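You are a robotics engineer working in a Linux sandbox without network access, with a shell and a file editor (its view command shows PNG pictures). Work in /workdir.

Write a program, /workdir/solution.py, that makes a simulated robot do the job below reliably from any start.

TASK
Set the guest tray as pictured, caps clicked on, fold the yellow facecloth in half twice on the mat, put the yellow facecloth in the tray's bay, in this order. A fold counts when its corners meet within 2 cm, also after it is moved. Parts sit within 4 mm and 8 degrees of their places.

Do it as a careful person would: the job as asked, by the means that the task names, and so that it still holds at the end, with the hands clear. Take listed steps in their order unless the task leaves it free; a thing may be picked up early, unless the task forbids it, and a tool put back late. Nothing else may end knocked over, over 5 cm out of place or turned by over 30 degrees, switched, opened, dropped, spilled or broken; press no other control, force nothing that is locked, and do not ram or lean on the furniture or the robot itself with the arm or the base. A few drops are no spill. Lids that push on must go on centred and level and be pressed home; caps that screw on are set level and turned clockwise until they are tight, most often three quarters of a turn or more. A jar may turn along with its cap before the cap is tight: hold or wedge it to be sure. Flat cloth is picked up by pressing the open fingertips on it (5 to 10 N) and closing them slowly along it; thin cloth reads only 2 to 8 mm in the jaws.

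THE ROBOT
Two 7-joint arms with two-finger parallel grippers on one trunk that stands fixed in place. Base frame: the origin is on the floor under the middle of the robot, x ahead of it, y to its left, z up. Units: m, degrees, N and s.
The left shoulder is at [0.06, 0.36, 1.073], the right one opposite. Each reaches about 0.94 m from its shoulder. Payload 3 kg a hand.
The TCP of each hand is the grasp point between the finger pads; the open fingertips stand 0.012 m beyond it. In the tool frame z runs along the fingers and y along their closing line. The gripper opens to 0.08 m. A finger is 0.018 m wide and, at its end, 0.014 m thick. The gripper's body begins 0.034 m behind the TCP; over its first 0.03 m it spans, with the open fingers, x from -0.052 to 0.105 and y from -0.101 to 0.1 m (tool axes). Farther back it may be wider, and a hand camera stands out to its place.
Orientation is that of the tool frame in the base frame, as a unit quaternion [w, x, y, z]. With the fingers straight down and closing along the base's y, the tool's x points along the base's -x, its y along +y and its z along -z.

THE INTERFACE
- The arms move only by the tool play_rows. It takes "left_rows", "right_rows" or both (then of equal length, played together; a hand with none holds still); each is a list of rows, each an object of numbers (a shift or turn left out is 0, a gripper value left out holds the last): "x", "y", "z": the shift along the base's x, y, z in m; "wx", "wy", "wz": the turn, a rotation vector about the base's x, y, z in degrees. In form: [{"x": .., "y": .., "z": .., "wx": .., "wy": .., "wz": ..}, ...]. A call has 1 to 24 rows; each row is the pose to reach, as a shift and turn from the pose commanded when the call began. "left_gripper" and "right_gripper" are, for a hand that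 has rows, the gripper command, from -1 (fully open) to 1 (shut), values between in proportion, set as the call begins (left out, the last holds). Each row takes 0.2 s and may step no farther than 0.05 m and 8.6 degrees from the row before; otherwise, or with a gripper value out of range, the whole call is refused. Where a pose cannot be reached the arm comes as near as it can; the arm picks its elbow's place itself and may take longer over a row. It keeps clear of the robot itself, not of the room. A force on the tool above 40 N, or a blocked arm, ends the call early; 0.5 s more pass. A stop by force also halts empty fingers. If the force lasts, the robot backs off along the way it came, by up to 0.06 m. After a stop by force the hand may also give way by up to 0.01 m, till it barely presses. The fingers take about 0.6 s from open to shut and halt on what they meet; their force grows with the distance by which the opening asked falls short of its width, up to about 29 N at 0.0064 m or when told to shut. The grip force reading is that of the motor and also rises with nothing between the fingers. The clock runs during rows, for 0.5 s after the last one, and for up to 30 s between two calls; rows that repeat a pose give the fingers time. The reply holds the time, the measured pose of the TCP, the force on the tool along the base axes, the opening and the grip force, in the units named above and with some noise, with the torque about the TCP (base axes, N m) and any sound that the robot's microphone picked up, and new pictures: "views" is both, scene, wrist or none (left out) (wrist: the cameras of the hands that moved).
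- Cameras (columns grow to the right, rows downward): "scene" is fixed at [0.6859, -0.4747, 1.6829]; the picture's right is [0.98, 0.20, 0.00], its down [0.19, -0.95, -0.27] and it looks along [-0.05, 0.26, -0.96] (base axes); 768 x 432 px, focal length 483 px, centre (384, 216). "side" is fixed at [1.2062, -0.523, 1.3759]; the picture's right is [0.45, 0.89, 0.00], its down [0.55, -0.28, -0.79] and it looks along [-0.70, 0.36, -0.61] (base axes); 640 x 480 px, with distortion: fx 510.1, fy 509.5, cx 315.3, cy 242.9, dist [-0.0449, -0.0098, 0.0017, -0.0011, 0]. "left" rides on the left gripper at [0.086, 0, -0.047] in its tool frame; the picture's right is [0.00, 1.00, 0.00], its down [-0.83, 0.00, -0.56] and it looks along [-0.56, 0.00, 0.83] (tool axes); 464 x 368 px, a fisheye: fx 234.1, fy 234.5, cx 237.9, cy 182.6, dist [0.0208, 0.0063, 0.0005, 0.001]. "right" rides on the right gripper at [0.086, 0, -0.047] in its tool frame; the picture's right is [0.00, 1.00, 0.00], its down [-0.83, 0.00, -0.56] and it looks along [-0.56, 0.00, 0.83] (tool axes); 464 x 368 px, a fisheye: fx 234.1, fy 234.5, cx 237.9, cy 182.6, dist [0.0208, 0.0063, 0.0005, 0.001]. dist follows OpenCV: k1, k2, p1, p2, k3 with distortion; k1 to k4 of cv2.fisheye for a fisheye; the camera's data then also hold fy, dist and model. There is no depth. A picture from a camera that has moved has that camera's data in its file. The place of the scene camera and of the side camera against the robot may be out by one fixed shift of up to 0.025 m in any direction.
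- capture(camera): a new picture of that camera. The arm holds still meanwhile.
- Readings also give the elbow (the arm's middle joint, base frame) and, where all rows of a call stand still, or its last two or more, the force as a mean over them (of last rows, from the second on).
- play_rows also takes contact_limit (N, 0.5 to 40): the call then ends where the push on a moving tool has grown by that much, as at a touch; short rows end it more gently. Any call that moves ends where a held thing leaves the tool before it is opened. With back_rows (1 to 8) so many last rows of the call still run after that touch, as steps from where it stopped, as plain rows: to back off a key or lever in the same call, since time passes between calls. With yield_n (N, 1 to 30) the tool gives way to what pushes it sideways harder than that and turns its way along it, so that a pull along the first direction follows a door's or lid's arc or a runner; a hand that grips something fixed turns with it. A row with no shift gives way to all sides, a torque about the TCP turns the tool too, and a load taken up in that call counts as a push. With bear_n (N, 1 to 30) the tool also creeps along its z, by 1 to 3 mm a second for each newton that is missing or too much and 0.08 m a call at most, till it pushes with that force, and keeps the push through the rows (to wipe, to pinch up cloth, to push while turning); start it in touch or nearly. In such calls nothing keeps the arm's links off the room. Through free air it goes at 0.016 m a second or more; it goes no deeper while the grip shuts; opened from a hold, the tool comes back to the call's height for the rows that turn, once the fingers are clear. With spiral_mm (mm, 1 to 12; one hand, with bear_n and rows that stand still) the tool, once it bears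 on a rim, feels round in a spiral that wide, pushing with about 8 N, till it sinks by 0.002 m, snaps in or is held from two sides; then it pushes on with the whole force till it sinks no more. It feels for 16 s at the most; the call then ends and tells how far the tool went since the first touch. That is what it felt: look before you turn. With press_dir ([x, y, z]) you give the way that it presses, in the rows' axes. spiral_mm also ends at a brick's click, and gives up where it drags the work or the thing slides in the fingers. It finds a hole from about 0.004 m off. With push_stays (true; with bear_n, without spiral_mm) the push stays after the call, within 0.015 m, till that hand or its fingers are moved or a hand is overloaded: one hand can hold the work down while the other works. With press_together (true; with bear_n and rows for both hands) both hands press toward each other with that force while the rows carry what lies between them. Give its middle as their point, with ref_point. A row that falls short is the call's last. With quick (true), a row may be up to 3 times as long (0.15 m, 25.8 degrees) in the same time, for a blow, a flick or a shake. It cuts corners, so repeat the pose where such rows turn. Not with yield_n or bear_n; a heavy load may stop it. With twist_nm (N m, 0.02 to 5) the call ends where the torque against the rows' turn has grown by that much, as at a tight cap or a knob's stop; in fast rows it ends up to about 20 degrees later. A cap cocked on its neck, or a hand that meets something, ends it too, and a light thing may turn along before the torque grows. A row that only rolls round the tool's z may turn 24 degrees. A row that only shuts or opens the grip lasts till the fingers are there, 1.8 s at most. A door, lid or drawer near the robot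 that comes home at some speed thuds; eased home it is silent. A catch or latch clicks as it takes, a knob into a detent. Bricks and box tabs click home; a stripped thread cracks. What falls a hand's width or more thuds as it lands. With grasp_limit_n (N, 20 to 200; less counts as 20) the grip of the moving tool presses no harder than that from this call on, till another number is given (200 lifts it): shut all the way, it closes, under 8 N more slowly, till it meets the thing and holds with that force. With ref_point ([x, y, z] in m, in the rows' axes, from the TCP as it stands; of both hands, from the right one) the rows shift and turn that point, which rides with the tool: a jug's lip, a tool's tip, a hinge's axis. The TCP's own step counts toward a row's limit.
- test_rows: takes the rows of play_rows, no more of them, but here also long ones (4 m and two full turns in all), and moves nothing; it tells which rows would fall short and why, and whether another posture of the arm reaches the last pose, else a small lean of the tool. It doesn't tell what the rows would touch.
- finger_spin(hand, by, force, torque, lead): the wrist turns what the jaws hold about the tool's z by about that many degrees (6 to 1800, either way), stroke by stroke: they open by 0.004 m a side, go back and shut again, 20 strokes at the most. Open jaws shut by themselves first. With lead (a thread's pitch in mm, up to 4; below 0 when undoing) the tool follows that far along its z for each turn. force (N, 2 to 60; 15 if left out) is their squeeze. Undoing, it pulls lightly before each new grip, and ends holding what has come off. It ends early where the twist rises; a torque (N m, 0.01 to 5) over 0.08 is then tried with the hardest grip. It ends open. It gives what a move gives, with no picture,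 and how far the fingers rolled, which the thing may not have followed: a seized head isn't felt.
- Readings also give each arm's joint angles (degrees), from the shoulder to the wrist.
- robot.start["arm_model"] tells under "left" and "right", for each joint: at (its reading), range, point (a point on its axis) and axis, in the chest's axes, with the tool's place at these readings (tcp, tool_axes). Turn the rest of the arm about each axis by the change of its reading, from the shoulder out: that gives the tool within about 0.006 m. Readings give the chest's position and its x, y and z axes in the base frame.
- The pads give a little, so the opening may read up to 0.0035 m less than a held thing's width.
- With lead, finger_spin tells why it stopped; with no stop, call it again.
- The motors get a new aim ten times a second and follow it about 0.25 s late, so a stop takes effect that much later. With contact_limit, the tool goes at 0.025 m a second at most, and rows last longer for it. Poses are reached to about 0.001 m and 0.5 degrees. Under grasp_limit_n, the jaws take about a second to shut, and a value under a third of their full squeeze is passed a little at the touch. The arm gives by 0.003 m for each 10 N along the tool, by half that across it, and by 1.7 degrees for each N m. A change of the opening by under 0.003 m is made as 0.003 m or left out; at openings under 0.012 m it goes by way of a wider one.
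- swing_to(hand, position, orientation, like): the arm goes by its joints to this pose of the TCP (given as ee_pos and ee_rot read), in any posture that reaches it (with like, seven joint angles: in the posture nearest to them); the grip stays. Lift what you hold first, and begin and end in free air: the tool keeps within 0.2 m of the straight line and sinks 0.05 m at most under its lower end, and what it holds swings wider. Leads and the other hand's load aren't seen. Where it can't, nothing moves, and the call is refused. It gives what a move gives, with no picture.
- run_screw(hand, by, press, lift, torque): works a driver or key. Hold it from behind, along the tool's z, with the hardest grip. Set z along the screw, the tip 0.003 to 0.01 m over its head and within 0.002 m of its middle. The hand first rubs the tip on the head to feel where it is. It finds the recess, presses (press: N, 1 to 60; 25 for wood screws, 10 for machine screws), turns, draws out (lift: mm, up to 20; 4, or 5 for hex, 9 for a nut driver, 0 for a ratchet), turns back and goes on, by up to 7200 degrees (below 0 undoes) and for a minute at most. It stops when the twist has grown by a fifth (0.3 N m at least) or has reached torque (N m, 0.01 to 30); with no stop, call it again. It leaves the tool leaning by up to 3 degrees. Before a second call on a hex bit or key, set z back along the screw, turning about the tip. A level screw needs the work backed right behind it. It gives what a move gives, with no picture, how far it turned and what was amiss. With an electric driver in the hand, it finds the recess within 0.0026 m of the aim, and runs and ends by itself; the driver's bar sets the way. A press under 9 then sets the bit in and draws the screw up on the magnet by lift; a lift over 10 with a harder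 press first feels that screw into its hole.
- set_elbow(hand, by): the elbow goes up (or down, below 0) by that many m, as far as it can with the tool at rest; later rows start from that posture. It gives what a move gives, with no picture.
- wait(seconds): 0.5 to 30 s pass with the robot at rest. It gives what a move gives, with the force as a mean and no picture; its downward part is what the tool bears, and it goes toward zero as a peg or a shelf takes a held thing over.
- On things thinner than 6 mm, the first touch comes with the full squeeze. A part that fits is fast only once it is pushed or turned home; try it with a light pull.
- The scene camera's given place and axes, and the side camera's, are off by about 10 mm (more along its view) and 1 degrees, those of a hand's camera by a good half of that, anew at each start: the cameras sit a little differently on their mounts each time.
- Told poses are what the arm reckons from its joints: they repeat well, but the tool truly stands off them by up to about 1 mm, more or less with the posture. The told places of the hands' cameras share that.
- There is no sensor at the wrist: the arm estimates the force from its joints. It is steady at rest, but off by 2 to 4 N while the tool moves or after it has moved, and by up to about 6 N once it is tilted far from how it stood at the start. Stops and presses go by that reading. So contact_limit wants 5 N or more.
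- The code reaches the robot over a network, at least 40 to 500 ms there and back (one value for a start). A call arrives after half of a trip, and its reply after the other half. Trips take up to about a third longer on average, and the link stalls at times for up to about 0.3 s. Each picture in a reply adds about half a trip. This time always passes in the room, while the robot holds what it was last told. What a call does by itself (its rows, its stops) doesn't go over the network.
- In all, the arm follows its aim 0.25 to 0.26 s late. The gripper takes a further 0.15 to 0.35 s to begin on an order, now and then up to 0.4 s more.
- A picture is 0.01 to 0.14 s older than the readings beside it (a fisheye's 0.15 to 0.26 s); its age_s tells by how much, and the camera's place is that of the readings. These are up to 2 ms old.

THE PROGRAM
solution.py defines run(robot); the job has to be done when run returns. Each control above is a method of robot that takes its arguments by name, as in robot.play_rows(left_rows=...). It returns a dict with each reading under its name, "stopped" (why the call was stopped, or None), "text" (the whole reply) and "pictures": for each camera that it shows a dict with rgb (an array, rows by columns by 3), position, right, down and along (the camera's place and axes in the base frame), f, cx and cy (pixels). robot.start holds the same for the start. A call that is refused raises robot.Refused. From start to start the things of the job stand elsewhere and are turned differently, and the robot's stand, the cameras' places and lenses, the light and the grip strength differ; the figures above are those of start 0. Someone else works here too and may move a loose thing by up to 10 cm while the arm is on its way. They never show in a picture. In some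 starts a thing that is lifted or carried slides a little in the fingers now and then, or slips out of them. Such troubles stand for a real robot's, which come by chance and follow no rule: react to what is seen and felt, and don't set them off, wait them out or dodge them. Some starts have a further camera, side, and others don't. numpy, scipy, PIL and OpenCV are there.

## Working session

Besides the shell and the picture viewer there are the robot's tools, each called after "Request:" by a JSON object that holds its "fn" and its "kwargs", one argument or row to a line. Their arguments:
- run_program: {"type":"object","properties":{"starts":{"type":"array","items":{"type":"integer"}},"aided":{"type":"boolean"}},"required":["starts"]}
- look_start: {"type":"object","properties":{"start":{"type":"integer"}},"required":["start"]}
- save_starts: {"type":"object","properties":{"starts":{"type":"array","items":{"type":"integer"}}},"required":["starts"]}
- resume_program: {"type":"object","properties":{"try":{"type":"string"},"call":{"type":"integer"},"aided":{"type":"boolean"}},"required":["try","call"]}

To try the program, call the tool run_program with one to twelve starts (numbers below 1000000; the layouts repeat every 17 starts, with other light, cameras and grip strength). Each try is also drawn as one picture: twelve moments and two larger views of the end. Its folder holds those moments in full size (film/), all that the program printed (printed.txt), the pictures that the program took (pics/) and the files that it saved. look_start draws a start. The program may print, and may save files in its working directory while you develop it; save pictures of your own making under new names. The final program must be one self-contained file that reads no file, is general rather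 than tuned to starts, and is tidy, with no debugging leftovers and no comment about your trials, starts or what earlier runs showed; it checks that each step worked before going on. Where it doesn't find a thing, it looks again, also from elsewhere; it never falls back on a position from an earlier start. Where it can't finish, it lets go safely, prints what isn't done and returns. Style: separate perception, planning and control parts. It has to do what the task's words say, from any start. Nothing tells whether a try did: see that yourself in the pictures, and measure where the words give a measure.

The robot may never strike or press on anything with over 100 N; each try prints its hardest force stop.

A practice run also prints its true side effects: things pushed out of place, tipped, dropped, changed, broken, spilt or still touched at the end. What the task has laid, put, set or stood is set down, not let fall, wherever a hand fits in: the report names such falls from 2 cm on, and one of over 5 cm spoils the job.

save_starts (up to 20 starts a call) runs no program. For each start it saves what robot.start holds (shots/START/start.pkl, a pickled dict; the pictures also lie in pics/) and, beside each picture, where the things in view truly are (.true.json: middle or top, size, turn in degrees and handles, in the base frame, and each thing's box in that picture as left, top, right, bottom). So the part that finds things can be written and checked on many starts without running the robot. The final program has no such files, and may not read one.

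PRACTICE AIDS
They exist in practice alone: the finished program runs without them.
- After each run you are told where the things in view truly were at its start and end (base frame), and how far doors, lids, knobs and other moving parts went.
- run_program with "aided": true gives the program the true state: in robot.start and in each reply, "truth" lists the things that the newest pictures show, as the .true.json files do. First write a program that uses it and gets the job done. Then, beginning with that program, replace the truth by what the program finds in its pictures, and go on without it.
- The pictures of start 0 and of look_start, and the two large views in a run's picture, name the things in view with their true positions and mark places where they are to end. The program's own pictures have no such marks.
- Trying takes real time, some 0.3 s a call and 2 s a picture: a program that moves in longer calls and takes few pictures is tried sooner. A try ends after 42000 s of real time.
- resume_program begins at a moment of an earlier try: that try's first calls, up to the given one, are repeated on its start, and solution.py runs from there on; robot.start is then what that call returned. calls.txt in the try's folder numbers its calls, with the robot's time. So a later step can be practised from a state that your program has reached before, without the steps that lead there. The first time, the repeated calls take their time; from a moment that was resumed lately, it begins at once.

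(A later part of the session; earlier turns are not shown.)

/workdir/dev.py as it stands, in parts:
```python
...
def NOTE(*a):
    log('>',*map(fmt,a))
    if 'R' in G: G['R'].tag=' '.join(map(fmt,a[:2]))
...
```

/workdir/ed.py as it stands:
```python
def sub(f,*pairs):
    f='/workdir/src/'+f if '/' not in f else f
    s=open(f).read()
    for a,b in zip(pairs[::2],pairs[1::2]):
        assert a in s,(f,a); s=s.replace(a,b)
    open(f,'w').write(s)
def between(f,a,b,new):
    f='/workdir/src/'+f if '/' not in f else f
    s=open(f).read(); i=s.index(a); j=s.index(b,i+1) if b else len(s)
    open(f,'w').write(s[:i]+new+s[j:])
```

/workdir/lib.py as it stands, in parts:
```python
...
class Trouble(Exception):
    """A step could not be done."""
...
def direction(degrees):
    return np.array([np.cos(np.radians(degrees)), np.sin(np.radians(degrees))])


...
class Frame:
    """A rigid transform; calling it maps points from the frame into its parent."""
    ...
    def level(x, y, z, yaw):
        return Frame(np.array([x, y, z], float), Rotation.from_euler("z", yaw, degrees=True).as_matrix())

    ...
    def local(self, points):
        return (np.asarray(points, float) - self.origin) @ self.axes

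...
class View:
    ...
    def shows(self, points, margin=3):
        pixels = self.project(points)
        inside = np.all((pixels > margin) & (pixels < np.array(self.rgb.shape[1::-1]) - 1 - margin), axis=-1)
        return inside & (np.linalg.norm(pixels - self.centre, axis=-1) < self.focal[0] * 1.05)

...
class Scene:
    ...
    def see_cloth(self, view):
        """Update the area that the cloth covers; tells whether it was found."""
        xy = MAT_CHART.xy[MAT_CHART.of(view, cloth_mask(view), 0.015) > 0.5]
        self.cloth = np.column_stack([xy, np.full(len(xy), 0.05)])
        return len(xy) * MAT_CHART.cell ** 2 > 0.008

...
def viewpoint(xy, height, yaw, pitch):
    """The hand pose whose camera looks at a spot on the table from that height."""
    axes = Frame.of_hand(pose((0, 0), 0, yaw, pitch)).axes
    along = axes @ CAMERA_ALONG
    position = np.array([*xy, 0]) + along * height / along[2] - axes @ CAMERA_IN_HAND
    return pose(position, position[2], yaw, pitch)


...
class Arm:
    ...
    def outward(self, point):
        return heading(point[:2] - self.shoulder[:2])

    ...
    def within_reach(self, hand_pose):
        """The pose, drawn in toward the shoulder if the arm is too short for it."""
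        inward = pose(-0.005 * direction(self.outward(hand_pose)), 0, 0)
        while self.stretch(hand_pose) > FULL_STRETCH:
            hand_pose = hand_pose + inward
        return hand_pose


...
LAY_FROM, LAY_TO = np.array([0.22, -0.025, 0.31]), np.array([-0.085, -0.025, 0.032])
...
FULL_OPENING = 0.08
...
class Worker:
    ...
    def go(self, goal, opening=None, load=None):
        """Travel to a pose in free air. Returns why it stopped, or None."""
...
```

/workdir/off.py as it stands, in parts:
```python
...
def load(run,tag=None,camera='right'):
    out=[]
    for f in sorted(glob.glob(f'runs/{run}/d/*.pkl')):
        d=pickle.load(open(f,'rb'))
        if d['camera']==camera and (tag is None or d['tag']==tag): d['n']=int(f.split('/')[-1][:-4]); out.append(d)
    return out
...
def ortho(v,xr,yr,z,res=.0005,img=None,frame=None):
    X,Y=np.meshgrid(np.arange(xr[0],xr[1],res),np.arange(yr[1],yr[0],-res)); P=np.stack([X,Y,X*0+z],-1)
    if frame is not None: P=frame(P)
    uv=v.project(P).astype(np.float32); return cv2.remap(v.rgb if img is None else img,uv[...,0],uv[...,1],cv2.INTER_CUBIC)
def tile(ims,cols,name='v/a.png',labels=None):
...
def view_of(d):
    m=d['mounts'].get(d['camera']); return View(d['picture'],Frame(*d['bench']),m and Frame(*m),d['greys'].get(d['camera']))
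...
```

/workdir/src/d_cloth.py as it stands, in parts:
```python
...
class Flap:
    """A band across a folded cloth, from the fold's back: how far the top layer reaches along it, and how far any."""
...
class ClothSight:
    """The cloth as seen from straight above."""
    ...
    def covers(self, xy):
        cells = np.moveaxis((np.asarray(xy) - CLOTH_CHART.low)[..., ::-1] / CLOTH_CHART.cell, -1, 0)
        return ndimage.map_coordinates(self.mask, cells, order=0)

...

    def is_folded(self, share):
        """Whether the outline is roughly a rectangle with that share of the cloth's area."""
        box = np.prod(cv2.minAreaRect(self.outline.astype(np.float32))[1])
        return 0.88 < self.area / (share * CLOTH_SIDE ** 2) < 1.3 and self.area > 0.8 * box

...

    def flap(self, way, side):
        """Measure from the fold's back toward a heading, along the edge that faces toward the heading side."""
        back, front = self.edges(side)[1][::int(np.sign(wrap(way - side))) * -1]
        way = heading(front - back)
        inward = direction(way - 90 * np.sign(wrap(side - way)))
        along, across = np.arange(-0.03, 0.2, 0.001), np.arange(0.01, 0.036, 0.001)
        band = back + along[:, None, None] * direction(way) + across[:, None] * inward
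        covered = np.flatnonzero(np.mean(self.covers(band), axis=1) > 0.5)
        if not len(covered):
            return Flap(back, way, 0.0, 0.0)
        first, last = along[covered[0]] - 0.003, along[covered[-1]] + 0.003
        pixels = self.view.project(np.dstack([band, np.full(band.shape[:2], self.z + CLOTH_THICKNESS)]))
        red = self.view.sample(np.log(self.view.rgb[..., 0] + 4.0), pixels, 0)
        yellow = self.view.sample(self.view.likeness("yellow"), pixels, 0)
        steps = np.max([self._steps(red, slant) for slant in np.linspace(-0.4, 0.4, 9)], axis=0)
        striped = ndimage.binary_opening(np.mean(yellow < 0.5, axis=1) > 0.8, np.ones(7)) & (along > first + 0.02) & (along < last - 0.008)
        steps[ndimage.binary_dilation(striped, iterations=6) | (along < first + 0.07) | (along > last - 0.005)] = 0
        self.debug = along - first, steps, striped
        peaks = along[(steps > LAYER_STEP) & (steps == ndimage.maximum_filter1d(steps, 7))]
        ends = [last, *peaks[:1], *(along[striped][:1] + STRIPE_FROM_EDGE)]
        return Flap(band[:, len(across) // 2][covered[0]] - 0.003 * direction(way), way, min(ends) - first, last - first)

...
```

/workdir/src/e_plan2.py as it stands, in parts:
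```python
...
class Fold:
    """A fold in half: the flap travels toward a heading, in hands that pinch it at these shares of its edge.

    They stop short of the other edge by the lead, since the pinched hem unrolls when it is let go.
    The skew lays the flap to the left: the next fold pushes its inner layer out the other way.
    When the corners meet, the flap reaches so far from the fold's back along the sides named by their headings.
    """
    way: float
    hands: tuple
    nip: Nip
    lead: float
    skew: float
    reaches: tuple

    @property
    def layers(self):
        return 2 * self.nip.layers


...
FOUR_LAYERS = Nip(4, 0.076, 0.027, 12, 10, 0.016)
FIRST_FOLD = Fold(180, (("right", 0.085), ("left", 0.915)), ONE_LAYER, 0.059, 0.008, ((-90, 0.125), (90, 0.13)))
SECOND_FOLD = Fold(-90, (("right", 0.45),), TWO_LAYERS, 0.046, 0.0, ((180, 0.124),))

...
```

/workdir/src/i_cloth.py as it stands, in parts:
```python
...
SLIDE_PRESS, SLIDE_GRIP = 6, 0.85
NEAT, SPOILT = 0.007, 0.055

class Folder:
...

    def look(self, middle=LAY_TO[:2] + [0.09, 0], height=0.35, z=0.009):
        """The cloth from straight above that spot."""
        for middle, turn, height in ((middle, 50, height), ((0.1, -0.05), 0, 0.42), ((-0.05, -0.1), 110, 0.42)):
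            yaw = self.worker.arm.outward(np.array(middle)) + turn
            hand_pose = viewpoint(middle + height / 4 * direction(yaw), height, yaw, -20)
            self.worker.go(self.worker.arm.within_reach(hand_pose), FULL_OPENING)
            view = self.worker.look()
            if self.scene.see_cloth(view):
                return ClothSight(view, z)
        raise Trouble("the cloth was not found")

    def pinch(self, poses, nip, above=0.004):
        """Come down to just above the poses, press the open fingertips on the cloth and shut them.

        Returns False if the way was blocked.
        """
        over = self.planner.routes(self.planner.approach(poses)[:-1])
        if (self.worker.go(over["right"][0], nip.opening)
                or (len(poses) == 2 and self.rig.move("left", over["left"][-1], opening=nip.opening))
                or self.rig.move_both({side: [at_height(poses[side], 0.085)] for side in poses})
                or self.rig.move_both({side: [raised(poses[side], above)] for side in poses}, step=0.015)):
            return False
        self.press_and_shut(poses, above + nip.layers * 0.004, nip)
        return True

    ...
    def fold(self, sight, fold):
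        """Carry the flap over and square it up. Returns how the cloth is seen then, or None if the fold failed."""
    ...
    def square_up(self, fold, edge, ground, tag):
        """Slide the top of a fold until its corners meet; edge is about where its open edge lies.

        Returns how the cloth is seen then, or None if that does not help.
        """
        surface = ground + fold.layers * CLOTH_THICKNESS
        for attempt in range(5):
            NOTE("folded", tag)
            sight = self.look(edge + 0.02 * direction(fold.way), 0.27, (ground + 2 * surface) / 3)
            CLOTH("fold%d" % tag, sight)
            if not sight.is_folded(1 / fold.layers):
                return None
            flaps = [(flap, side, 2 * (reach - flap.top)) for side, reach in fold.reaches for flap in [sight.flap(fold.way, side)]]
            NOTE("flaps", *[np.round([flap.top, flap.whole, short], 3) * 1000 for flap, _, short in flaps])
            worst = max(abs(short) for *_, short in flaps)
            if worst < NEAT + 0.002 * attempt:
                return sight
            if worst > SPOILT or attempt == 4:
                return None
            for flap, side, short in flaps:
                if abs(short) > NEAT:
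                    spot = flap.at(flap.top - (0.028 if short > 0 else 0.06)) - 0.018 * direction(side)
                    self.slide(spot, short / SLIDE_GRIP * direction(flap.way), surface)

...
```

```bash
cd /workdir && cat src/g_worker.py src/h_tray.py; cat dev.py; cat exp/x.py; cat exp/tray1.py; cat exp/spread1.py
```

```text
# ======================================================================================
# Control: getting about the bench
# ======================================================================================

HAND = "right"
LEFT_REST = np.array([0.32, 0.4, 1.1])


def find_mat(rig):
    """Set the rig's bench frame roughly, from the cameras that overlook the table."""
    cameras = ["scene"]
    for retreat in (0.0, 0.1, 0.1):
        if retreat:
            rig.move_both({side: [rig.pose(side) + [-retreat / 2, outward * retreat, retreat, 0, 0, 0]]
                           for side, outward in (("left", 1), ("right", -1))})
            cameras = list(rig.robot.start["pictures"])
        if bench := find_bench([rig.look(camera) for camera in cameras]):
            rig.bench = bench
            return
    raise Trouble("the mat and the tray were not found")


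def left_rest(rig):
    rest = rig.bench.local(LEFT_REST)
    return pose(rest, rest[2], heading(rest - rig.shoulder("left")))


def rest_left_arm(rig):
    now = rig.pose("left")
    rig.move("left", at_height(now, max(now[2], OVER_BOARD)), left_rest(rig))
    if rig.is_twisted("left"):
        rig.untwist("left")
        rig.move("left", left_rest(rig))


def calibrate_hand_camera(rig):
    """Look at the mat from all sides, to learn its exact place and how the camera sits on the hand."""
    rig.move(HAND, at_height(rig.pose(HAND), max(rig.pose(HAND)[2], 0.24)))
    views = []
    for _ in range(3):
        arm, corner = Arm(rig.shoulder(HAND)), MAT_HALF * [1, -1]
        for hand_pose in [arm.looking_at((0, 0), 0.27, -60, -30),
                          *(pose(corner, 0.125, arm.outward(corner) + turn) for turn in (-40, 50, 140)),
                          arm.looking_at((0.06, 0), 0.25, 170, -25), arm.looking_at((0, 0), 0.28, 50, -25)]:
            height = max(hand_pose[2], rig.pose(HAND)[2])
            rig.move(HAND, at_height(rig.pose(HAND), height), at_height(hand_pose, height), hand_pose, opening=FULL_OPENING, hold=1)
            views.append(rig.look(HAND))
        rig.greys[HAND] = np.median([view.grey for view in views], axis=0)
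        for view in views:
            view.grey = rig.greys[HAND]
        rig.bench, rig.mounts[HAND], share = calibrate(views, rig.bench, (45, 30, 20, 12, 6, 3, 2, 2), rig.mounts.get(HAND))
        NOTE("calibrated", share)
        if share > 0.45:
            return
    raise Trouble("the mat's edge was not seen clearly enough to measure by")


class Worker:
    """The right arm at the bench: it travels over what stands there, and looks."""

    def __init__(self, rig):
        self.rig, self.scene = rig, Scene()
        self.arm = Arm(rig.shoulder(HAND))
        self.planner = Planner(self.scene, self.arm)

    @property
    def pose(self):
        return self.rig.pose(HAND)

    def go(self, goal, opening=None, load=None):
        """Travel to a pose in free air. Returns why it stopped, or None."""
        if load is None and self.rig.is_twisted(HAND):
            self.rig.untwist(HAND)
        wound = self.arm.wound(goal)
        goal = goal if wound is None else wound
        route = self.planner.route(self.pose, goal, max(opening or 0, self.rig.width(HAND)), load)
        return self.rig.move(HAND, *route, opening=opening, hold=1)

    def rise(self, by):
        return self.rig.move(HAND, raised(self.pose, by), step=0.025, hold=1)

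    def lower(self, target, limit=8):
        """Go straight down to a pose, or until something is touched. Returns the height left."""
        target = np.array([*target[:3], wrap(target[3], self.pose[3]), *target[4:]])
        if length((target - self.pose)[:2]) > 0.002 or np.abs(target - self.pose)[3:].max() > 1.5:
            self.rig.move(HAND, at_height(target, self.pose[2]), step=0.02)
        self.rig.move(HAND, target, step=0.02, contact_limit=limit)
        return self.pose[2] - target[2]

    def look(self):
        return self.rig.look(HAND)

    def look_down(self, xy, height, turn=170, pitch=-34):
        """A picture of a spot, with the hand turned by that much from the way the arm reaches."""
        hand_pose = self.arm.looking_at(xy, height, turn, pitch)
        if self.scene.tray is None:
            self.rig.move(HAND, hand_pose, hold=1)
        else:
            self.go(hand_pose, FULL_OPENING)
        return self.look()

    def survey(self, turn=170, y=-0.1):
        """Look over the whole bench for the tray and the parts."""
        views = [self.look_down((x, y), 0.27, turn, -34 if turn > 90 else -15) for x in (0.08, 0.2, 0.33, 0.46)]
        expected = self.scene.tray.xy if self.scene.tray else TRAY_BESIDE_MAT
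        if any(self.scene.see_tray(view) for view in sorted(views, key=lambda view: abs(view.frame.xy[0] - expected[0] - 0.085))):
            self.scene.survey(views)
            return True
        return False

    def find(self, parts):
        """Survey the bench until the tray and these parts are seen, from other sides if need be."""
        for turn, y in ((170, -0.1), (10, -0.06), (110, -0.02)):
            if self.survey(turn, y) and all(part in self.scene.loose for part in parts):
                return True
        return False

    def find_tray(self):
        for turn, height in ((60, 0.26), (150, 0.3), (-20, 0.3)):
            middle = self.scene.tray([np.mean(TRAY_ENDS), -0.04, 0])[:2]
            if self.scene.see_tray(self.look_down(middle, height, wrap(turn - self.arm.outward(middle), 50), -20)):
                return
        raise Trouble("the tray was not found")

    def find_cloth(self):
        for xy, height, turn in (((0, -0.03), 0.34, 60), ((0.08, -0.03), 0.4, 0), ((0.25, -0.05), 0.36, 150)):
            if self.scene.see_cloth(self.look_down(xy, height, turn, -28)):
                return
        raise Trouble("the cloth was not found")


# ======================================================================================
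# The job: setting the tray
# ======================================================================================

TRAY_ON_MAT = Frame.level(-0.068, 0.078, MAT_TOP, 0)
HOVER = 0.08
ENTRY = {BOTTLE: 0.018, CAP: 0.012, POT: 0.0105, LID: 0.007, DISH: 0.0055, REST: 0.015, SOAP: 0.004}
SEATED = {BOTTLE: 0.006, CAP: 0.007, POT: 0.004, LID: 0.0035, DISH: 0.002, REST: 0.0105, SOAP: 0.003}
HOME_PRESS = 28


class TraySetter:
    """Slides the tray onto the mat, where all its places are in reach, fills it and slides it back."""

    def __init__(self, worker):
        self.worker, self.rig, self.scene, self.planner = worker, worker.rig, worker.scene, worker.planner
        self.home = None

    def fetch_tray(self):
        if not self.worker.find(KIT) and self.scene.tray is None:
            raise Trouble("the tray was not found")
        self.park_cloth()
        self.worker.find_tray()
        self.home = self.scene.tray
        self.slide_tray(TRAY_ON_MAT, 0.012)

    def return_tray(self):
        if self.home is not None:
            self.worker.find_tray()
            self.slide_tray(self.home, 0.008)

    def park_cloth(self):
        """Move the heap of cloth to the front of the mat, out of the tray's way."""
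        for attempt in range(5):
            self.worker.find_cloth()
            cloth = self.scene.cloth[:, :2]
            in_lane = cloth[cloth[:, 1] > LANE_EDGE]
            NOTE("cloth", len(cloth), len(in_lane), cloth.min(0), cloth.max(0))
            if len(in_lane) < 3:
                return
            if attempt == 0 or len(in_lane) > len(cloth) / 4:
                self.shift_cloth(*self.planner.parking(cloth))
            else:
                tip = in_lane[np.argmax(in_lane[:, 1])]
                spot = cloth[np.linalg.norm(cloth - tip, axis=1) < 0.045].mean(0)
                self.shift_cloth(Frame.level(*spot, 0, 0), Frame.level(spot[0], spot[1] + LANE_EDGE - tip[1] - 0.04, 0, 0))
        raise Trouble("the cloth could not be cleared out of the tray's way")

    def shift_cloth(self, start, goal):
        self.worker.go(pose(start.xy, 0.09, start.yaw), FULL_OPENING)
        self.worker.lower(pose(start.xy, 0.018, start.yaw), 14)
        self.rig.grip([HAND], 0.006)
        yaw = self.worker.pose[3] + wrap(goal.yaw - start.yaw)
        self.rig.move(HAND, at_height(self.worker.pose, 0.06), pose(goal.xy, 0.06, yaw), step=0.025)
        self.worker.lower(pose(goal.xy, 0.024, yaw))
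        self.rig.grip([HAND], 0.07)
        self.worker.rise(0.08)

    def slide_tray(self, goal, tolerance):
        """Draw the tray by its near wall, lifted over the mat's edge, while its far end slides."""
        for _ in range(5):
            error = goal.inverse() @ self.scene.tray
            NOTE("tray error", error.xy, error.yaw)
            if length(error.xy) < tolerance and abs(error.yaw) < 300 * tolerance:
                return
            start, end = (pose(frame([TRAY_ENDS[0], 0, 0]), frame.origin[2] + 0.0205, frame.yaw + 90) for frame in (self.scene.tray, goal))
            self.worker.go(raised(start, 0.04), 0.03)
            if self.worker.lower(start, 10) < 0.003:
                self.rig.grip([HAND])
                if self.rig.width(HAND) > 0.002:
                    lift = [0, 0, 0.016, 0, 0, 2.7]
                    self.rig.move(HAND, start + lift, step=0.008) or self.rig.move(HAND, end + lift, step=0.02, contact_limit=20)
                    self.rig.move(HAND, pose(self.worker.pose, end[2], self.worker.pose[3]), step=0.006, contact_limit=14)
                    self.scene.expect_tray(self.worker.pose[:2] - TRAY_ENDS[0] * direction(goal.yaw), goal.yaw)
                self.rig.grip([HAND], 0.03)
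            self.worker.rise(0.06)
            self.worker.find_tray()
        raise Trouble("the tray could not be slid")

    def set_part(self, part):
        """Bring one part to its place, by way of a free spot if it cannot be held fit for that where it stands."""
        for _ in range(12):
            if part not in self.scene.loose and not self.worker.find([part]):
                raise Trouble(f"the {part.name} was not found")
            moves = self.planner.into_place(part) or self.planner.aside(part) or self.planner.unblock(part)
            if not moves:
                raise Trouble(f"the {part.name} cannot be reached")
            move = moves[0]
            NOTE("move", move.part.name, move.final, move.grasp.pose, move.grasp.opening, move.goal.xy)
            if (held := self.take(move)) is None:
                continue
            if not move.final:
                self.set_aside(move, held)
            elif self.insert(move, held):
                return
        raise Trouble(f"the {part.name} would not go into its place")

    def take(self, move):
        """Have a close look at a part and grip it. Returns its frame in the tool, or None."""
        part, grasp = move.part, move.grasp
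        expected = self.scene.loose[part]
        self.worker.go(raised(grasp.on(expected), HOVER), grasp.opening)
        if not self.scene.see_part(self.worker.look(), part):
            del self.scene.loose[part]
            return None
        CHECK("seen", part, self.scene.loose[part])
        change = expected.inverse() @ self.scene.loose[part]
        if length(change.xy) > 0.008 or (not part.shape.is_round and abs(change.yaw) > 6):
            return None
        target = grasp.on(expected @ Frame.level(*change.origin, 0 if part.shape.is_round else change.yaw))
        if self.worker.lower(target, 10) < 0.002:
            self.rig.grip([HAND])
            if -0.0045 < self.rig.width(HAND) - grasp.width < 0.003 and self.rig.width(HAND) > 0.0008:
                off = self.rig.frame(HAND).local(target[:3]) * [1, 0, 1]
                return Frame(off, np.eye(3)) @ grasp.held()
            self.rig.grip([HAND], grasp.opening)
        self.worker.rise(HOVER)
        return None

    def hand_for(self, frame, held):
        return (frame @ held.inverse()).hand_pose(self.worker.pose[3])

    def carry(self, move, held, height):
        """Bring the part over its goal. Tells whether it is still in the hand."""
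        width = self.rig.width(HAND)
        stopped = self.worker.rise(0.012) or self.worker.go(raised(self.hand_for(move.goal, held), height), load=(move.part, held))
        del self.scene.loose[move.part]
        return not stopped and abs(self.rig.width(HAND) - width) < 0.003 and self.rig.width(HAND) > 0.0008

    def let_go(self, move):
        self.rig.grip([HAND], min(move.grasp.width + 0.007, FULL_OPENING))
        self.worker.rise(HOVER)

    def set_aside(self, move, held):
        if self.carry(move, held, 0.015):
            self.worker.lower(raised(self.hand_for(move.goal, held), -0.002), 7)
            self.scene.loose[move.part] = move.goal
        self.let_go(move)

    def insert(self, move, held):
        """Put a held part into its place and let go. Tells whether it is seen to sit there."""
        part = move.part
        turn = self.scene.place_of(part).inverse() @ move.goal
        if not self.carry(move, held, ENTRY[part.shape] + 0.025):
            self.let_go(move)
            return False
        for _ in range(3):
            view = self.worker.look()
            NOTE("tray seen", self.scene.see_tray(view, search=False))
            CHECK("tray", None, self.scene.tray)
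            if part.shape in (CAP, LID):
                NOTE("base seen", self.scene.see_placed(view, part.base, 0.005))
                CHECK("base", part.base, self.scene.frames()[part.base])
            frame, share = fit_part(view, part, self.rig.frame(HAND) @ held, IN_JAWS)
            CHECK("held", part, self.rig.frame(HAND) @ held)
            CHECK("refit %.2f %s" % (share, np.round(((self.rig.frame(HAND) @ held).inverse() @ frame).origin * 1000, 1)), part, frame)
            target = self.hand_for(self.scene.place_of(part) @ turn, held)
            if self.seat(part, target):
                break
            self.rig.move(HAND, raised(target, ENTRY[part.shape] + 0.025), step=0.02, hold=1)
        self.let_go(move)
        view = self.worker.look()
        self.scene.see_tray(view, search=False)
        there = self.scene.see_placed(view, part, 0.0045)
        NOTE("placed", part.name, there)
        CHECK("placed", part, self.scene.frames().get(part, self.scene.place_of(part)))
        self.scene.placed.setdefault(part, self.scene.tray.inverse() @ self.scene.place_of(part))
        return True

    def seat(self, part, target):
        """Lower a held part into its holder, feeling for the way in if it meets the rim. Tells whether it went in."""
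        self.rig.move(HAND, raised(target, ENTRY[part.shape] + 0.005), step=0.02, hold=1)
        gap = self.worker.lower(raised(target, -0.002), 7) - 0.002
        NOTE("gap", gap)
        if gap > SEATED[part.shape]:
            self.rig.stay([HAND], 3, bear_n=9, spiral_mm=5)
            gap = self.worker.pose[2] - target[2]
            NOTE("gap after spiral", gap)
        if gap > SEATED[part.shape]:
            return False
        if part.shape in (CAP, LID):
            self.rig.stay([HAND], 10, bear_n=HOME_PRESS)
            NOTE("gap after press", self.worker.pose[2] - target[2])
        return True
"development hooks: logging wrapper round the robot"
import pickle,numpy as np,time,os
def log(*a):
    with open('log.txt','a') as f: print(*a,file=f)
class Rec:
    def __init__(s,robot):
        s._r=robot; s.start=robot.start; s.Refused=robot.Refused; s.n=0; s.truth={}; s.caps=[]; s.tag=''; s.last=robot.start; s._note(robot.start)
    def _note(s,r):
        t=r.get('truth')
        if t:
            caps=[x for x in t if x['name']=='bottle cap']
            if caps: s.caps=caps
            for x in t: s.truth[x['name']]=x
    def __getattr__(s,name):
        f=getattr(s._r,name)
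        def call(**k):
            r=f(**k); s.n+=1; s._note(r)
            opt={a:b for a,b in k.items() if not a.endswith('_rows')}
            if name=='test_rows': log(' #%d test'%s.n,r['text'][:150].replace('\n',' '))
            elif name=='capture':
                log(' #%d capture'%s.n,k['camera'],s.tag)
                os.makedirs('d',exist_ok=True)
                pickle.dump(dict(picture=r['pictures'][k['camera']],camera=k['camera'],truth=r.get('truth'),tag=s.tag,bench=G.get('rig') and (G['rig'].bench.origin,G['rig'].bench.axes),mounts=G.get('rig') and {a:(m.origin,m.axes) for a,m in G['rig'].mounts.items()},greys=G.get('rig') and dict(G['rig'].greys),reading={a:b for a,b in s.last.items() if a not in('pictures','text','truth')}),open('d/%03d.pkl'%s.n,'wb'))
            else:
                s.last=r
                sides=[h for h in('left','right') if h+'_rows' in k or k.get('hand')==h] or ['right']
                extra=[l for l in r['text'].split('\n') if not l.startswith(('left_','right_','clock','chest','right joints','left joints'))]
                log(' #%d %s t=%.1f'%(s.n,name if name!='play_rows' else 'n=%d'%len(k[sides[0]+'_rows']),r['clock']),{a:(round(b,3) if isinstance(b,float) else b) for a,b in opt.items()} or '',*['%s %s F%s w%.1f g%.0f'%(h[0],r[h+'_ee_pos'],r[h+'_force'],1000*r[h+'_gripper_width'],r[h+'_finger_force']) for h in sides],'STOP '+str(r['stopped']) if r['stopped'] else '',' | '.join(extra)[:300])
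            return r
        return call

G={}
def HOOK(R,rig): G['R']=R; G['rig']=rig
def fmt(a):
    if isinstance(a,np.ndarray): return np.array2string(a,precision=4,suppress_small=True,max_line_width=300)
    if isinstance(a,(float,np.floating)): return '%.4f'%a
    return str(a)
def NOTE(*a):
    log('>',*map(fmt,a))
    if 'R' in G: G['R'].tag=' '.join(map(fmt,a[:2]))
TN={'teal bottle':'shampoo bottle','pink bottle':'lotion bottle','cream bottle':'shower gel bottle','orange bottle':'bath oil bottle','soap':'guest soap'}
def CHECK(what,part,frame):
    R=G['R']; b=G['rig'].bench
    if not R.truth: log('>',what,part.name if part else '',fmt(frame.origin)); return
    if part is None:
        t=R.truth["tray's bay"]; e=frame([0,0,.008])-b.local(t['top'])
    else:
        c=frame([0,0,part.shape.height/2])
        t=min(R.caps,key=lambda x:np.linalg.norm(b.local(x['centre'])-c)) if part.name.endswith('cap') else R.truth[TN.get(part.name,part.name)]
        e=c-b.local(t['centre'])
    log('> CHECK',what,part.name if part else '','err mm',np.round(e*1000,1),'yaw %.1f'%((frame.yaw+b.yaw-t['yaw']+90)%180-90),'tilt est %.1f true'%np.degrees(np.arccos(min(1,frame.axes[2,2]))),t.get('tilt'))

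def MISS(side,d,r): log('    miss',side[0],np.round(d*1000,1),np.round(r,1))
def CLOTH(what,sight=None):
    R=G['R']; b=G['rig'].bench; t=R.truth.get('yellow facecloth')
    s='> CLOTH '+what+(' area %.2f'%(sight.area/.0625) if sight else '')
    if t: s+=' true %s open %s'%(np.round(b.local(t['own_corners'])*1000).astype(int).tolist(),t['lies_open'])
    log(s)
def tc(R,rig): return rig.bench.local(R.truth['yellow facecloth']['own_corners'])
def mm(a): return np.round(1000*np.asarray(a)).astype(int).tolist()
def resumed(robot,run='014_start9',n=91):
    import pickle
    R=Rec(robot); rig=Rig(R); HOOK(R,rig); d=pickle.load(open(f'/workdir/runs/{run}/d/{n:03d}.pkl','rb'))
    rig.bench=Frame(*d['bench']); rig.mounts={k:Frame(*v) for k,v in d['mounts'].items()}; rig.greys=d['greys']
    w=Worker(rig); w.scene.expect_tray(TRAY_BESIDE_MAT,0); rest_left_arm(rig)
    return R,rig,w,Folder(w)
def pop():
    L=open('/workdir/exp/queue').read().strip().split('\n'); open('/workdir/exp/queue','w').write('\n'.join(L[1:])); log('> PARAMS',L[0]); return eval('dict(%s)'%L[0])
def rel(R,rig,way,what):
    C=tc(R,rig); F=Frame.level(*C[1,:2],0,way); log('> REL',what,'(along,left,z) of 2,3,0:',mm(F.local(C[[2,3,0]])),'c1',mm(C[1]))
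def run(robot):
    R,rig,w,f=resumed(robot)
    def once(self,n=[0],old=Folder.spread):
        n[0]+=1
        if n[0]>1: raise Trouble('again')
        return old(self)
    Folder.spread=once
    try: f.fold_and_stow()
    except Trouble as e: log('> M TROUBLE',e)
def run(robot):
    R=Rec(robot); rig=Rig(R); HOOK(R,rig)
    find_mat(rig); rest_left_arm(rig); calibrate_hand_camera(rig)
    w=Worker(rig); t=TraySetter(w)
    try:
        t.fetch_tray()
        for p in KIT: t.set_part(p)
    except Trouble as e: log('TROUBLE',e); print(e)
    try: t.return_tray()
    except Trouble as e: log("TROUBLE",e); print(e)
def run(robot):
    R=Rec(robot); rig=Rig(R); HOOK(R,rig)
    find_mat(rig); rest_left_arm(rig); calibrate_hand_camera(rig)
    w=Worker(rig); t=TraySetter(w); f=Folder(w)
    try:
        w.scene.expect_tray(TRAY_BESIDE_MAT,0)
        t.park_cloth()
        f.spread()
    except Trouble as e: log('TROUBLE',e); print(e)
```

```bash
cd /workdir && cat > /tmp/e.py <<'EOF'
from ed import *
between('i_cloth.py','    def look(self, middle','    def pinch(self, poses','''    def look(self, spot=LAY_TO[:2] + [0.09, 0], height=0.35, yaw=None, z=0.009):
        """The whole cloth, from straight above that spot or else from higher up."""
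        for spot, height, yaw in ((spot, height, yaw), (spot, 0.42, None), ((0.15, -0.03), 0.42, 10), ((-0.05, -0.1), 0.42, 130)):
            yaw = self.worker.arm.outward(np.array(spot)) + 50 if yaw is None else yaw
            self.worker.go(self.worker.arm.within_reach(viewpoint(spot + height / 4 * direction(yaw), height, yaw, -20)), FULL_OPENING)
            view = self.worker.look()
            if self.scene.see_cloth(view) and (sight := ClothSight(view, z)).is_whole():
                return sight
        raise Trouble("the cloth was not found")

''')
sub('i_cloth.py','sight = self.look(edge + 0.02 * direction(fold.way), 0.27, (ground + 2 * surface) / 3)',
 'sight = self.look(edge + 0.02 * direction(fold.way), 0.27, fold.way + 180, (ground + 2 * surface) / 3)')
sub('d_cloth.py','    def is_folded(self, share):','''    def is_whole(self):
        """Whether all of the outline lies within the picture."""
        return len(self.outline) and self.view.shows(np.column_stack([self.outline, np.full(len(self.outline), self.z)]), 8).all()

    def is_folded(self, share):''')
EOF
./py /tmp/e.py && python build.py exp/x.py && cat cs.py fm.py res.sh sh.py
```

```text
"cs.py RUN[_starts]: cloth story per start"
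import sys,glob,re,numpy as np
a=sys.argv[1].split('_'); runs=sorted(glob.glob(f'runs/{int(a[0]):03d}_start*'),key=lambda r:int(r.split('start')[1]))
if len(a)>1: runs=[r for r in runs if r.split('start')[1] in a[1].split(',')]
for r in runs:
    out=[];t=0;opens=[];w=[]
    for l in open(r+'/log.txt'):
        if m:=re.search(r' t=([\d.]+)',l): t=float(m[1])
        if 'STOP' in l and (m:=re.search(r'(\d+(\.\d+)?) N',l.split('STOP')[1])) and float(m[1])>30: out.append('[%sN@%s]'%(m[1],l.split()[0]))
        elif 'STOP' in l and 'held thing' in l: out.append('[lost@%s]'%l.split()[0])
        if m:=re.match(r'> CLOTH (\w+)( area ([\d.]+))?( true (\[.*\]) open ([\d.]+))?',l):
            C=np.array(eval(m[5]),float) if m[5] else None
            if m[1]=='sight': out.append(str(round(float(m[3])*100)))
            elif m[1]=='fold1' and C is not None:
                P=min(([(0,1),(3,2)],[(0,3),(1,2)]),key=lambda P:sum(np.linalg.norm(C[i]-C[j]) for i,j in P)); D=[]
                for i,j in sorted(P,key=lambda p:C[p[0],1]):
                    d=(C[i]-C[j])*(1 if C[i,2]>C[j,2] else -1); D.append([int(-d[0]),int(-d[1])])
                out.append('\n    F1 a%s %s'%(m[3],D))
            elif m[1] in('fold2','fold3') and C is not None:
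                S=C[np.argsort(C[:,2])]; D=np.linalg.norm(C[:,None,:2]-C[None,:,:2],axis=2).max()
                out.append('\n    F%s a%s u%s v%s max %d'%(m[1][4],m[3],(S[0,1]-S[1:,1]).astype(int).tolist(),(S[1:,0]-S[0,0]).astype(int).tolist(),D))
            elif m[1][:4]=='fold': out.append('\n    F%s a%s'%(m[1][4],m[3]))
        elif l.startswith('> flaps'): out.append(re.sub(r'\s+',' ',l[8:].replace('.','')).strip())
        elif l.startswith('> pinched') and out and 'F' in out[-2:][0]+out[-1]: out.append('w'+'/'.join(str(round(float(x)*1000,1)) for x in re.findall(r"', ([\d.]+)",l)))
        elif l.startswith(('> no ','> flat but','> in bay','TROUBLE','> M ')): out.append('<'+l.strip('> \n')+'>')
        elif l.startswith('> round') and out: out.append('\n   round t%d:'%t)
    print(r[5:],'t=%d'%t,' '.join(out),open(r+'/printed.txt').read()[-300:].strip())
"fm.py globs: fold measurement against truth"
from off import *
def rows(runs):
  for r in runs:
    r=r.split('/')[1]
    for d in load(r):
        if d['tag'][:8] not in('folded 1','folded 2','folded 3') or not d['truth']: continue
        v=view_of(d); b=Frame(*d['bench']); C=b.local([x for x in d['truth'] if 'cloth' in x['name']][0]['own_corners']); k=int(d['tag'][7])
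        s=ClothSight(v,(0,.012,.018,.023)[k])
        for way,side in ([(180,-90),(180,90)] if k==1 else [(-90,180)]):
            f=s.flap(way,side); F=Frame.level(*f.start,0,f.way); L=F.local(C)*1000
            if k==1: L=L[np.argsort(abs(L[:,1]))[:2]]
            yield r,d,k,side,s,f,F,L
if __name__=='__main__':
    ims=[];lab=[]
    for r,d,k,side,s,f,F,L in rows([r for g in sys.argv[1:] for r in sorted(glob.glob('runs/'+g))]):
        L=L[np.argsort(L[:,2])]; u,st,sp=s.debug; pk=[(int(u[i]*1000),int(st[i]*100)) for i in np.flatnonzero((st>.02)&(st==ndimage.maximum_filter1d(st,7)))]
        print(r.replace('start',''),d['n'],k,side,'true',L[:,0].round().astype(int).tolist(),'v',L[:,1].round().astype(int).tolist(),'top %.0f whole %.0f'%(f.top*1000,f.whole*1000),pk,'stripe',(u[sp][:1]*1000).round())
        ims.append(ortho(s.view,(.07,.17),(-.04,.04),s.z+.006,.0005,frame=F)); lab.append(r[:3]+r[9:]+' %d %.0f/%.0f'%(d['n'],f.top*1000,f.whole*1000)); x=int((f.top-.07)/.0005); ims[-1][70:90,x:x+1]=(255,0,0)
    tile(ims,8,labels=lab)
#!/bin/bash
for n in "$@"; do for r in runs/$(printf %03d $n)_start*; do echo == $r; grep -E "^> (PARAMS|REL|pinched|slide|False|M)|STOP" $r/log.txt | cut -c1-200; tail -3 $r/printed.txt; done; done
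"sh.py RUN[_starts] [tags]: close-ups of the cloth, with true corners"
from off import *
a=sys.argv[1].split('_'); tags=tuple((sys.argv[2] if len(sys.argv)>2 else 'folded').split(',')); sc=float(sys.argv[3]) if len(sys.argv)>3 else 1.2
runs=[r for n in a[0].split(',') for r in sorted(glob.glob(f'runs/{int(n):03d}_start*'))] if len(a)==1 else [f'runs/{int(a[0]):03d}_start{k}' for k in a[1].split(',')]
ims=[];lab=[]
for r in runs:
    r=r.split('/')[1]
    for d in load(r):
        if not d['tag'].startswith(tags): continue
        v=view_of(d); b=Frame(*d['bench']); t=[x for x in d['truth'] or [] if 'cloth' in x['name']]
        P=CLOTH_CHART.xy[CLOTH_CHART.of(v,cloth_mask(v),.015)>.5] if not t else None
        c=b.local(t[0]['centre'])[:2] if t else P.mean(0); hx,hy=.11,(.145 if len(sys.argv)<5 else float(sys.argv[4]))
        im=ortho(v,(c[0]-hx,c[0]+hx),(c[1]-hy,c[1]+hy),.015,.001/sc).copy()
        for k,q in enumerate(b.local(t[0]['own_corners']) if t else []):
            p=(int((q[0]-c[0]+hx)*1000*sc),int((c[1]+hy-q[1])*1000*sc)); cv2.circle(im,p,2,(255,0,0),1); cv2.putText(im,str(k),np.add(p,(-10,-4)),0,.35,(0,0,255),1)
        ims.append(im); lab.append(r.replace('start','')+' #%d '%d['n']+d['tag'])
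tile(ims,int(1590/(220*sc)),labels=lab)
```

Request:
{"fn": "resume_program", "kwargs": {
  "try": "014_start9",
  "call": 91,
  "aided": true
}}

```text
start 9: the program ran to its end; ended at 361 s after 76 calls; force stops 0; side effects: none; picture: runs/032_start9/film.png
truly, at the start (base frame, m): soap dish middle [0.819, -0.462, 0.749], turned -41.0 degrees; soap rest middle [0.785, -0.536, 0.746], turned -25.0 degrees; guest soap middle [0.726, -0.433, 0.749], turned 52.0 degrees; cotton pot middle [0.785, -0.378, 0.763], turned -48.0 degrees; pot lid middle [0.67, -0.383, 0.749], turned -51.0 degrees; shampoo bottle middle [0.653, -0.245, 0.78], turned -59.0 degrees; lotion bottle middle [0.612, -0.344, 0.78], turned -114.0 degrees; shower gel bottle middle [0.699, -0.278, 0.78], turned -42.0 degrees; bath oil bottle middle [0.658, -0.312, 0.78], turned -54.0 degrees; bottle cap middle [0.58, -0.289, 0.748], turned -26.0 degrees; bottle cap middle [0.523, -0.321, 0.748], turned -112.0 degrees; bottle cap middle [0.562, -0.364, 0.748], turned -154.0 degrees; bottle cap middle [0.683, -0.472, 0.748], turned 129.0 degrees; yellow facecloth middle [0.478, -0.055, 0.765], its own corners [[0.387, -0.092, 0.755], [0.467, -0.075, 0.746], [0.606, -0.125, 0.758], [0.385, -0.063, 0.759]], 32% lying open; mat top [0.531, -0.056, 0.743], turned -45.0 degrees; tray's bay top [0.778, -0.19, 0.748], turned -45.0 degrees
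truly, at the end (base frame, m): soap dish middle [0.819, -0.462, 0.749], turned -41.0 degrees; soap rest middle [0.785, -0.536, 0.746], turned -25.0 degrees; guest soap middle [0.726, -0.433, 0.749], turned 52.0 degrees; cotton pot middle [0.785, -0.378, 0.763], turned -48.0 degrees; pot lid middle [0.67, -0.383, 0.749], turned -51.0 degrees; shampoo bottle middle [0.653, -0.245, 0.78], turned -59.0 degrees; lotion bottle middle [0.612, -0.344, 0.78], turned -114.0 degrees; shower gel bottle middle [0.699, -0.278, 0.78], turned -42.0 degrees; bath oil bottle middle [0.658, -0.312, 0.78], turned -54.0 degrees; bottle cap middle [0.58, -0.289, 0.748], turned -26.0 degrees; bottle cap middle [0.523, -0.321, 0.748], turned -112.0 degrees; bottle cap middle [0.562, -0.364, 0.748], turned -154.0 degrees; bottle cap middle [0.683, -0.472, 0.748], turned 129.0 degrees; yellow facecloth middle [0.779, -0.193, 0.761], its own corners [[0.702, -0.182, 0.769], [0.696, -0.187, 0.751], [0.692, -0.186, 0.757], [0.692, -0.198, 0.763]], 27% lying open; mat top [0.531, -0.056, 0.743], turned -45.0 degrees; tray's bay top [0.778, -0.19, 0.748], turned -45.0 degrees
```

```bash
cd /workdir && ./py cs.py 32 && grep -E "^> " runs/032_start9/log.txt | cut -c1-220 && ./py sh.py 32
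```

```text
032_start9 t=361 104 
    F1 a0.52 [[-7, 2], [5, 10]] [124 131 2] [136 136 -12] 
    F1 a0.52 [[-6, 1], [-6, 6]] [126 131 -2] [120 133 20] 
    F1 a0.52 [[-7, 1], [13, 8]] [125 132 -0] [136 136 -12] 
    F1 a0.52 [[-7, 2], [2, 4]] [125 132 -0] [131 136 -2] w10.5 
    F2 a0.26 u[3, 6, -10] v[0, 6, 4] max 16 [123 136 2] w18.4 
    F3 a0.26 u[2, 11, -8] v[-3, 5, 1] max 19 [125 141 -2] <in bay [-0.06   -0.0671  0.    ] [0.0753 0.0764 0.    ]> 
> round
> look 0
> CLOTH sight area 1.04 true [[-147, 96, 10], [-115, -155, 11], [139, -127, 7], [106, 127, 8]] open 1.0
> CLOTH before true [[-147, 96, 10], [-115, -155, 11], [139, -127, 7], [106, 127, 8]] open 1.0
> pinched ('right', 0.0044, 0.0186) ('left', 0.0041, 0.0192)
> folded 1
> CLOTH fold1 area 0.52 true [[-134, 97, 7], [-102, -156, 8], [-95, -158, 26], [-139, 87, 19]] open 0.53
> flaps [124. 131.   2.] [136. 136. -12.]
> slide [0.0139 0.0024] 0.0080 [-0.215  -2.3332  5.4   ]
> folded 1
> CLOTH fold1 area 0.52 true [[-134, 97, 8], [-102, -156, 9], [-96, -157, 26], [-128, 91, 19]] open 0.53
> flaps [126. 131.  -2.] [120. 133.  20.]
> slide [-0.0233 -0.0031] 0.0079 [ 1.9063 -2.3358  5.8   ]
> folded 1
> CLOTH fold1 area 0.52 true [[-135, 97, 6], [-102, -157, 8], [-95, -158, 26], [-148, 89, 16]] open 0.52
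> flaps [125. 132.  -0.] [136. 136. -12.]
> slide [0.0138 0.0028] 0.0088 [ 0.3531 -0.354   4.8   ]
> folded 1
> CLOTH fold1 area 0.52 true [[-135, 97, 7], [-102, -156, 8], [-95, -158, 26], [-137, 93, 16]] open 0.52
> flaps [125. 132.  -0.] [131. 136.  -2.]
> CLOTH before true [[-135, 97, 7], [-102, -156, 8], [-95, -158, 26], [-137, 93, 16]] open 0.52
> pinched ('right', 0.0105, 0.0194)
> folded 2
> CLOTH fold2 area 0.26 true [[-98, -147, 24], [-102, -157, 6], [-102, -160, 12], [-96, -163, 18]] open 0.27
> flaps [123. 136.   2.]
> pinched ('right', 0.0184, 0.0233)
> folded 3
> CLOTH fold3 area 0.26 true [[211, 32, 29], [210, 24, 11], [207, 22, 17], [215, 13, 23]] open 0.27
> flaps [125. 141.  -2.]
> in bay [-0.06   -0.0671  0.    ] [0.0753 0.0764 0.    ]
```

View /workdir/v/a.png

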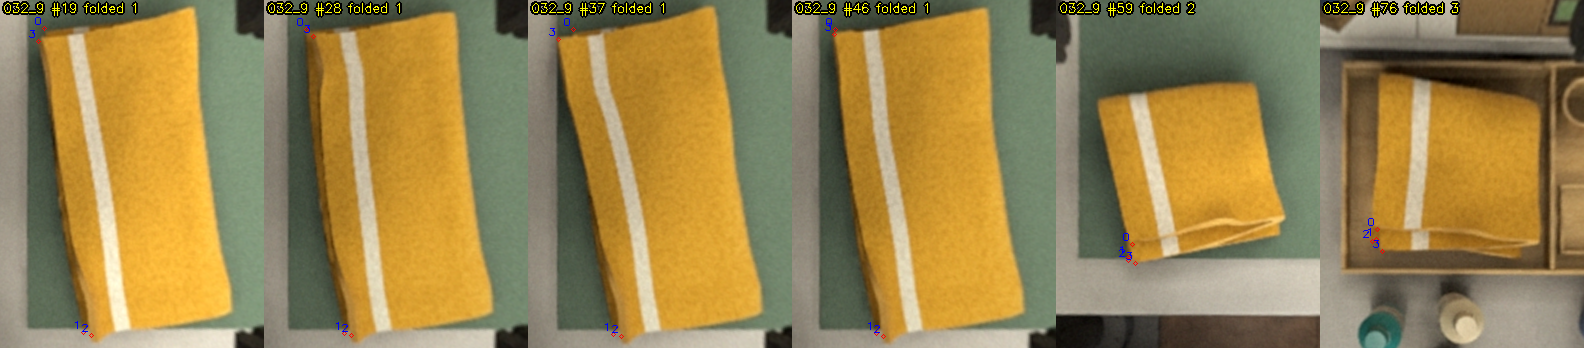

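```bash
cd /workdir && cat > /tmp/e.py <<'EOF'
from ed import *
sub('d_cloth.py','''    def flap(self, way, side):
        """Measure from the fold's back toward a heading, along the edge that faces toward the heading side."""''',
'''    def flap(self, way, side, behind):
        """Measure from the fold's back toward a heading, along the edge that faces toward the heading side.

        This sight is from over the open edge; the other, behind, is from over the fold's back.
        """''',
'''        covered = np.flatnonzero(np.mean(self.covers(band), axis=1) > 0.5)
        if not len(covered):
            return Flap(back, way, 0.0, 0.0)
        first, last = along[covered[0]] - 0.003, along[covered[-1]] + 0.003
''','''        from_back, from_front = (along[np.mean(sight.covers(band), axis=1) > 0.5] for sight in (behind, self))
        if not len(from_back) or not len(from_front):
            return Flap(back, way, 0.0, 0.0)
        first, last = from_back[0] - 0.003, from_front[-1] + 0.003
''',
'return Flap(band[:, len(across) // 2][covered[0]] - 0.003 * direction(way), way,','return Flap(back + first * direction(way) + across.mean() * inward, way,')
sub('i_cloth.py','''            NOTE("folded", tag)
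            sight = self.look(edge + 0.02 * direction(fold.way), 0.27, fold.way + 180, (ground + 2 * surface) / 3)
''','''            NOTE("back", tag)
            behind = self.look(edge - 0.12 * direction(fold.way), 0.27, fold.way + 180, (ground + 2 * surface) / 3)
            NOTE("folded", tag)
            sight = self.look(edge + 0.02 * direction(fold.way), 0.27, fold.way + 180, (ground + 2 * surface) / 3)
''','sight.flap(fold.way, side)]]','sight.flap(fold.way, side, behind)]]',
'if worst < NEAT + 0.002 * attempt:','if worst < fold.neat + 0.002 * attempt:','if abs(short) > NEAT:','if abs(short) > fold.neat:',
'NEAT, SPOILT = 0.007, 0.055','SPOILT = 0.055')
sub('e_plan2.py','''    reaches: tuple

''','''    reaches: tuple
    neat: float

''','((-90, 0.125), (90, 0.13)))','((-90, 0.124), (90, 0.129)), 0.014)','((180, 0.124),))','((180, 0.124),), 0.009)')
EOF
./py /tmp/e.py && sed -i 's/        f.spread()/        f.fold_and_stow()/' exp/spread1.py && cp exp/spread1.py exp/cloth1.py && python build.py exp/cloth1.py && python -c "import solution" && cat > fm.py <<'EOF'
"fm.py globs: fold measurement against truth"
from off import *
def rows(runs):
  for r in runs:
    r=r.split('/')[1]; bk=None
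    for d in load(r):
        if d['tag'][:4]=='back': bk=d
        if d['tag'][:8] not in('folded 1','folded 2','folded 3') or not d['truth'] or bk is None: continue
        v=view_of(d); b=Frame(*d['bench']); C=b.local([x for x in d['truth'] if 'cloth' in x['name']][0]['own_corners']); k=int(d['tag'][7])
        z=(0,.011,.019,.024)[k]; s=ClothSight(v,z); sb=ClothSight(view_of(bk),z)
        for way,side in ([(180,-90),(180,90)] if k==1 else [(-90,180)]):
            f=s.flap(way,side,sb); F=Frame.level(*f.start,0,f.way); L=F.local(C)*1000
            if k==1: L=L[np.argsort(abs(L[:,1]))[:2]]
            yield r,d,k,side,s,f,F,L
if __name__=='__main__':
    ims=[];lab=[]
    for r,d,k,side,s,f,F,L in rows([r for g in sys.argv[1:] for r in sorted(glob.glob('runs/'+g))]):
        L=L[np.argsort(L[:,2])]; u,st,sp=getattr(s,'debug',(np.zeros(1),)*2+(np.zeros(1,bool),)); pk=[(int(u[i]*1000),int(st[i]*100)) for i in np.flatnonzero((st>.03)&(st==ndimage.maximum_filter1d(st,7)))]
        print(r.replace('start',''),d['n'],k,side,'true',L[:,0].round().astype(int).tolist(),'v',L[:,1].round().astype(int).tolist(),'top %.0f whole %.0f'%(f.top*1000,f.whole*1000),pk,'stripe',(u[sp][:1]*1000).round())
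        ims.append(ortho(s.view,(.07,.17),(-.04,.04),s.z+.006,.0005,frame=F)); lab.append(r[:3]+r[9:]+' %d %.0f/%.0f'%(d['n'],f.top*1000,f.whole*1000)); x=int((f.top-.07)/.0005); ims[-1][70:90,max(x,0):x+1]=(255,0,0)
    tile(ims,8,labels=lab)
EOF
```

```text
(no output)
```

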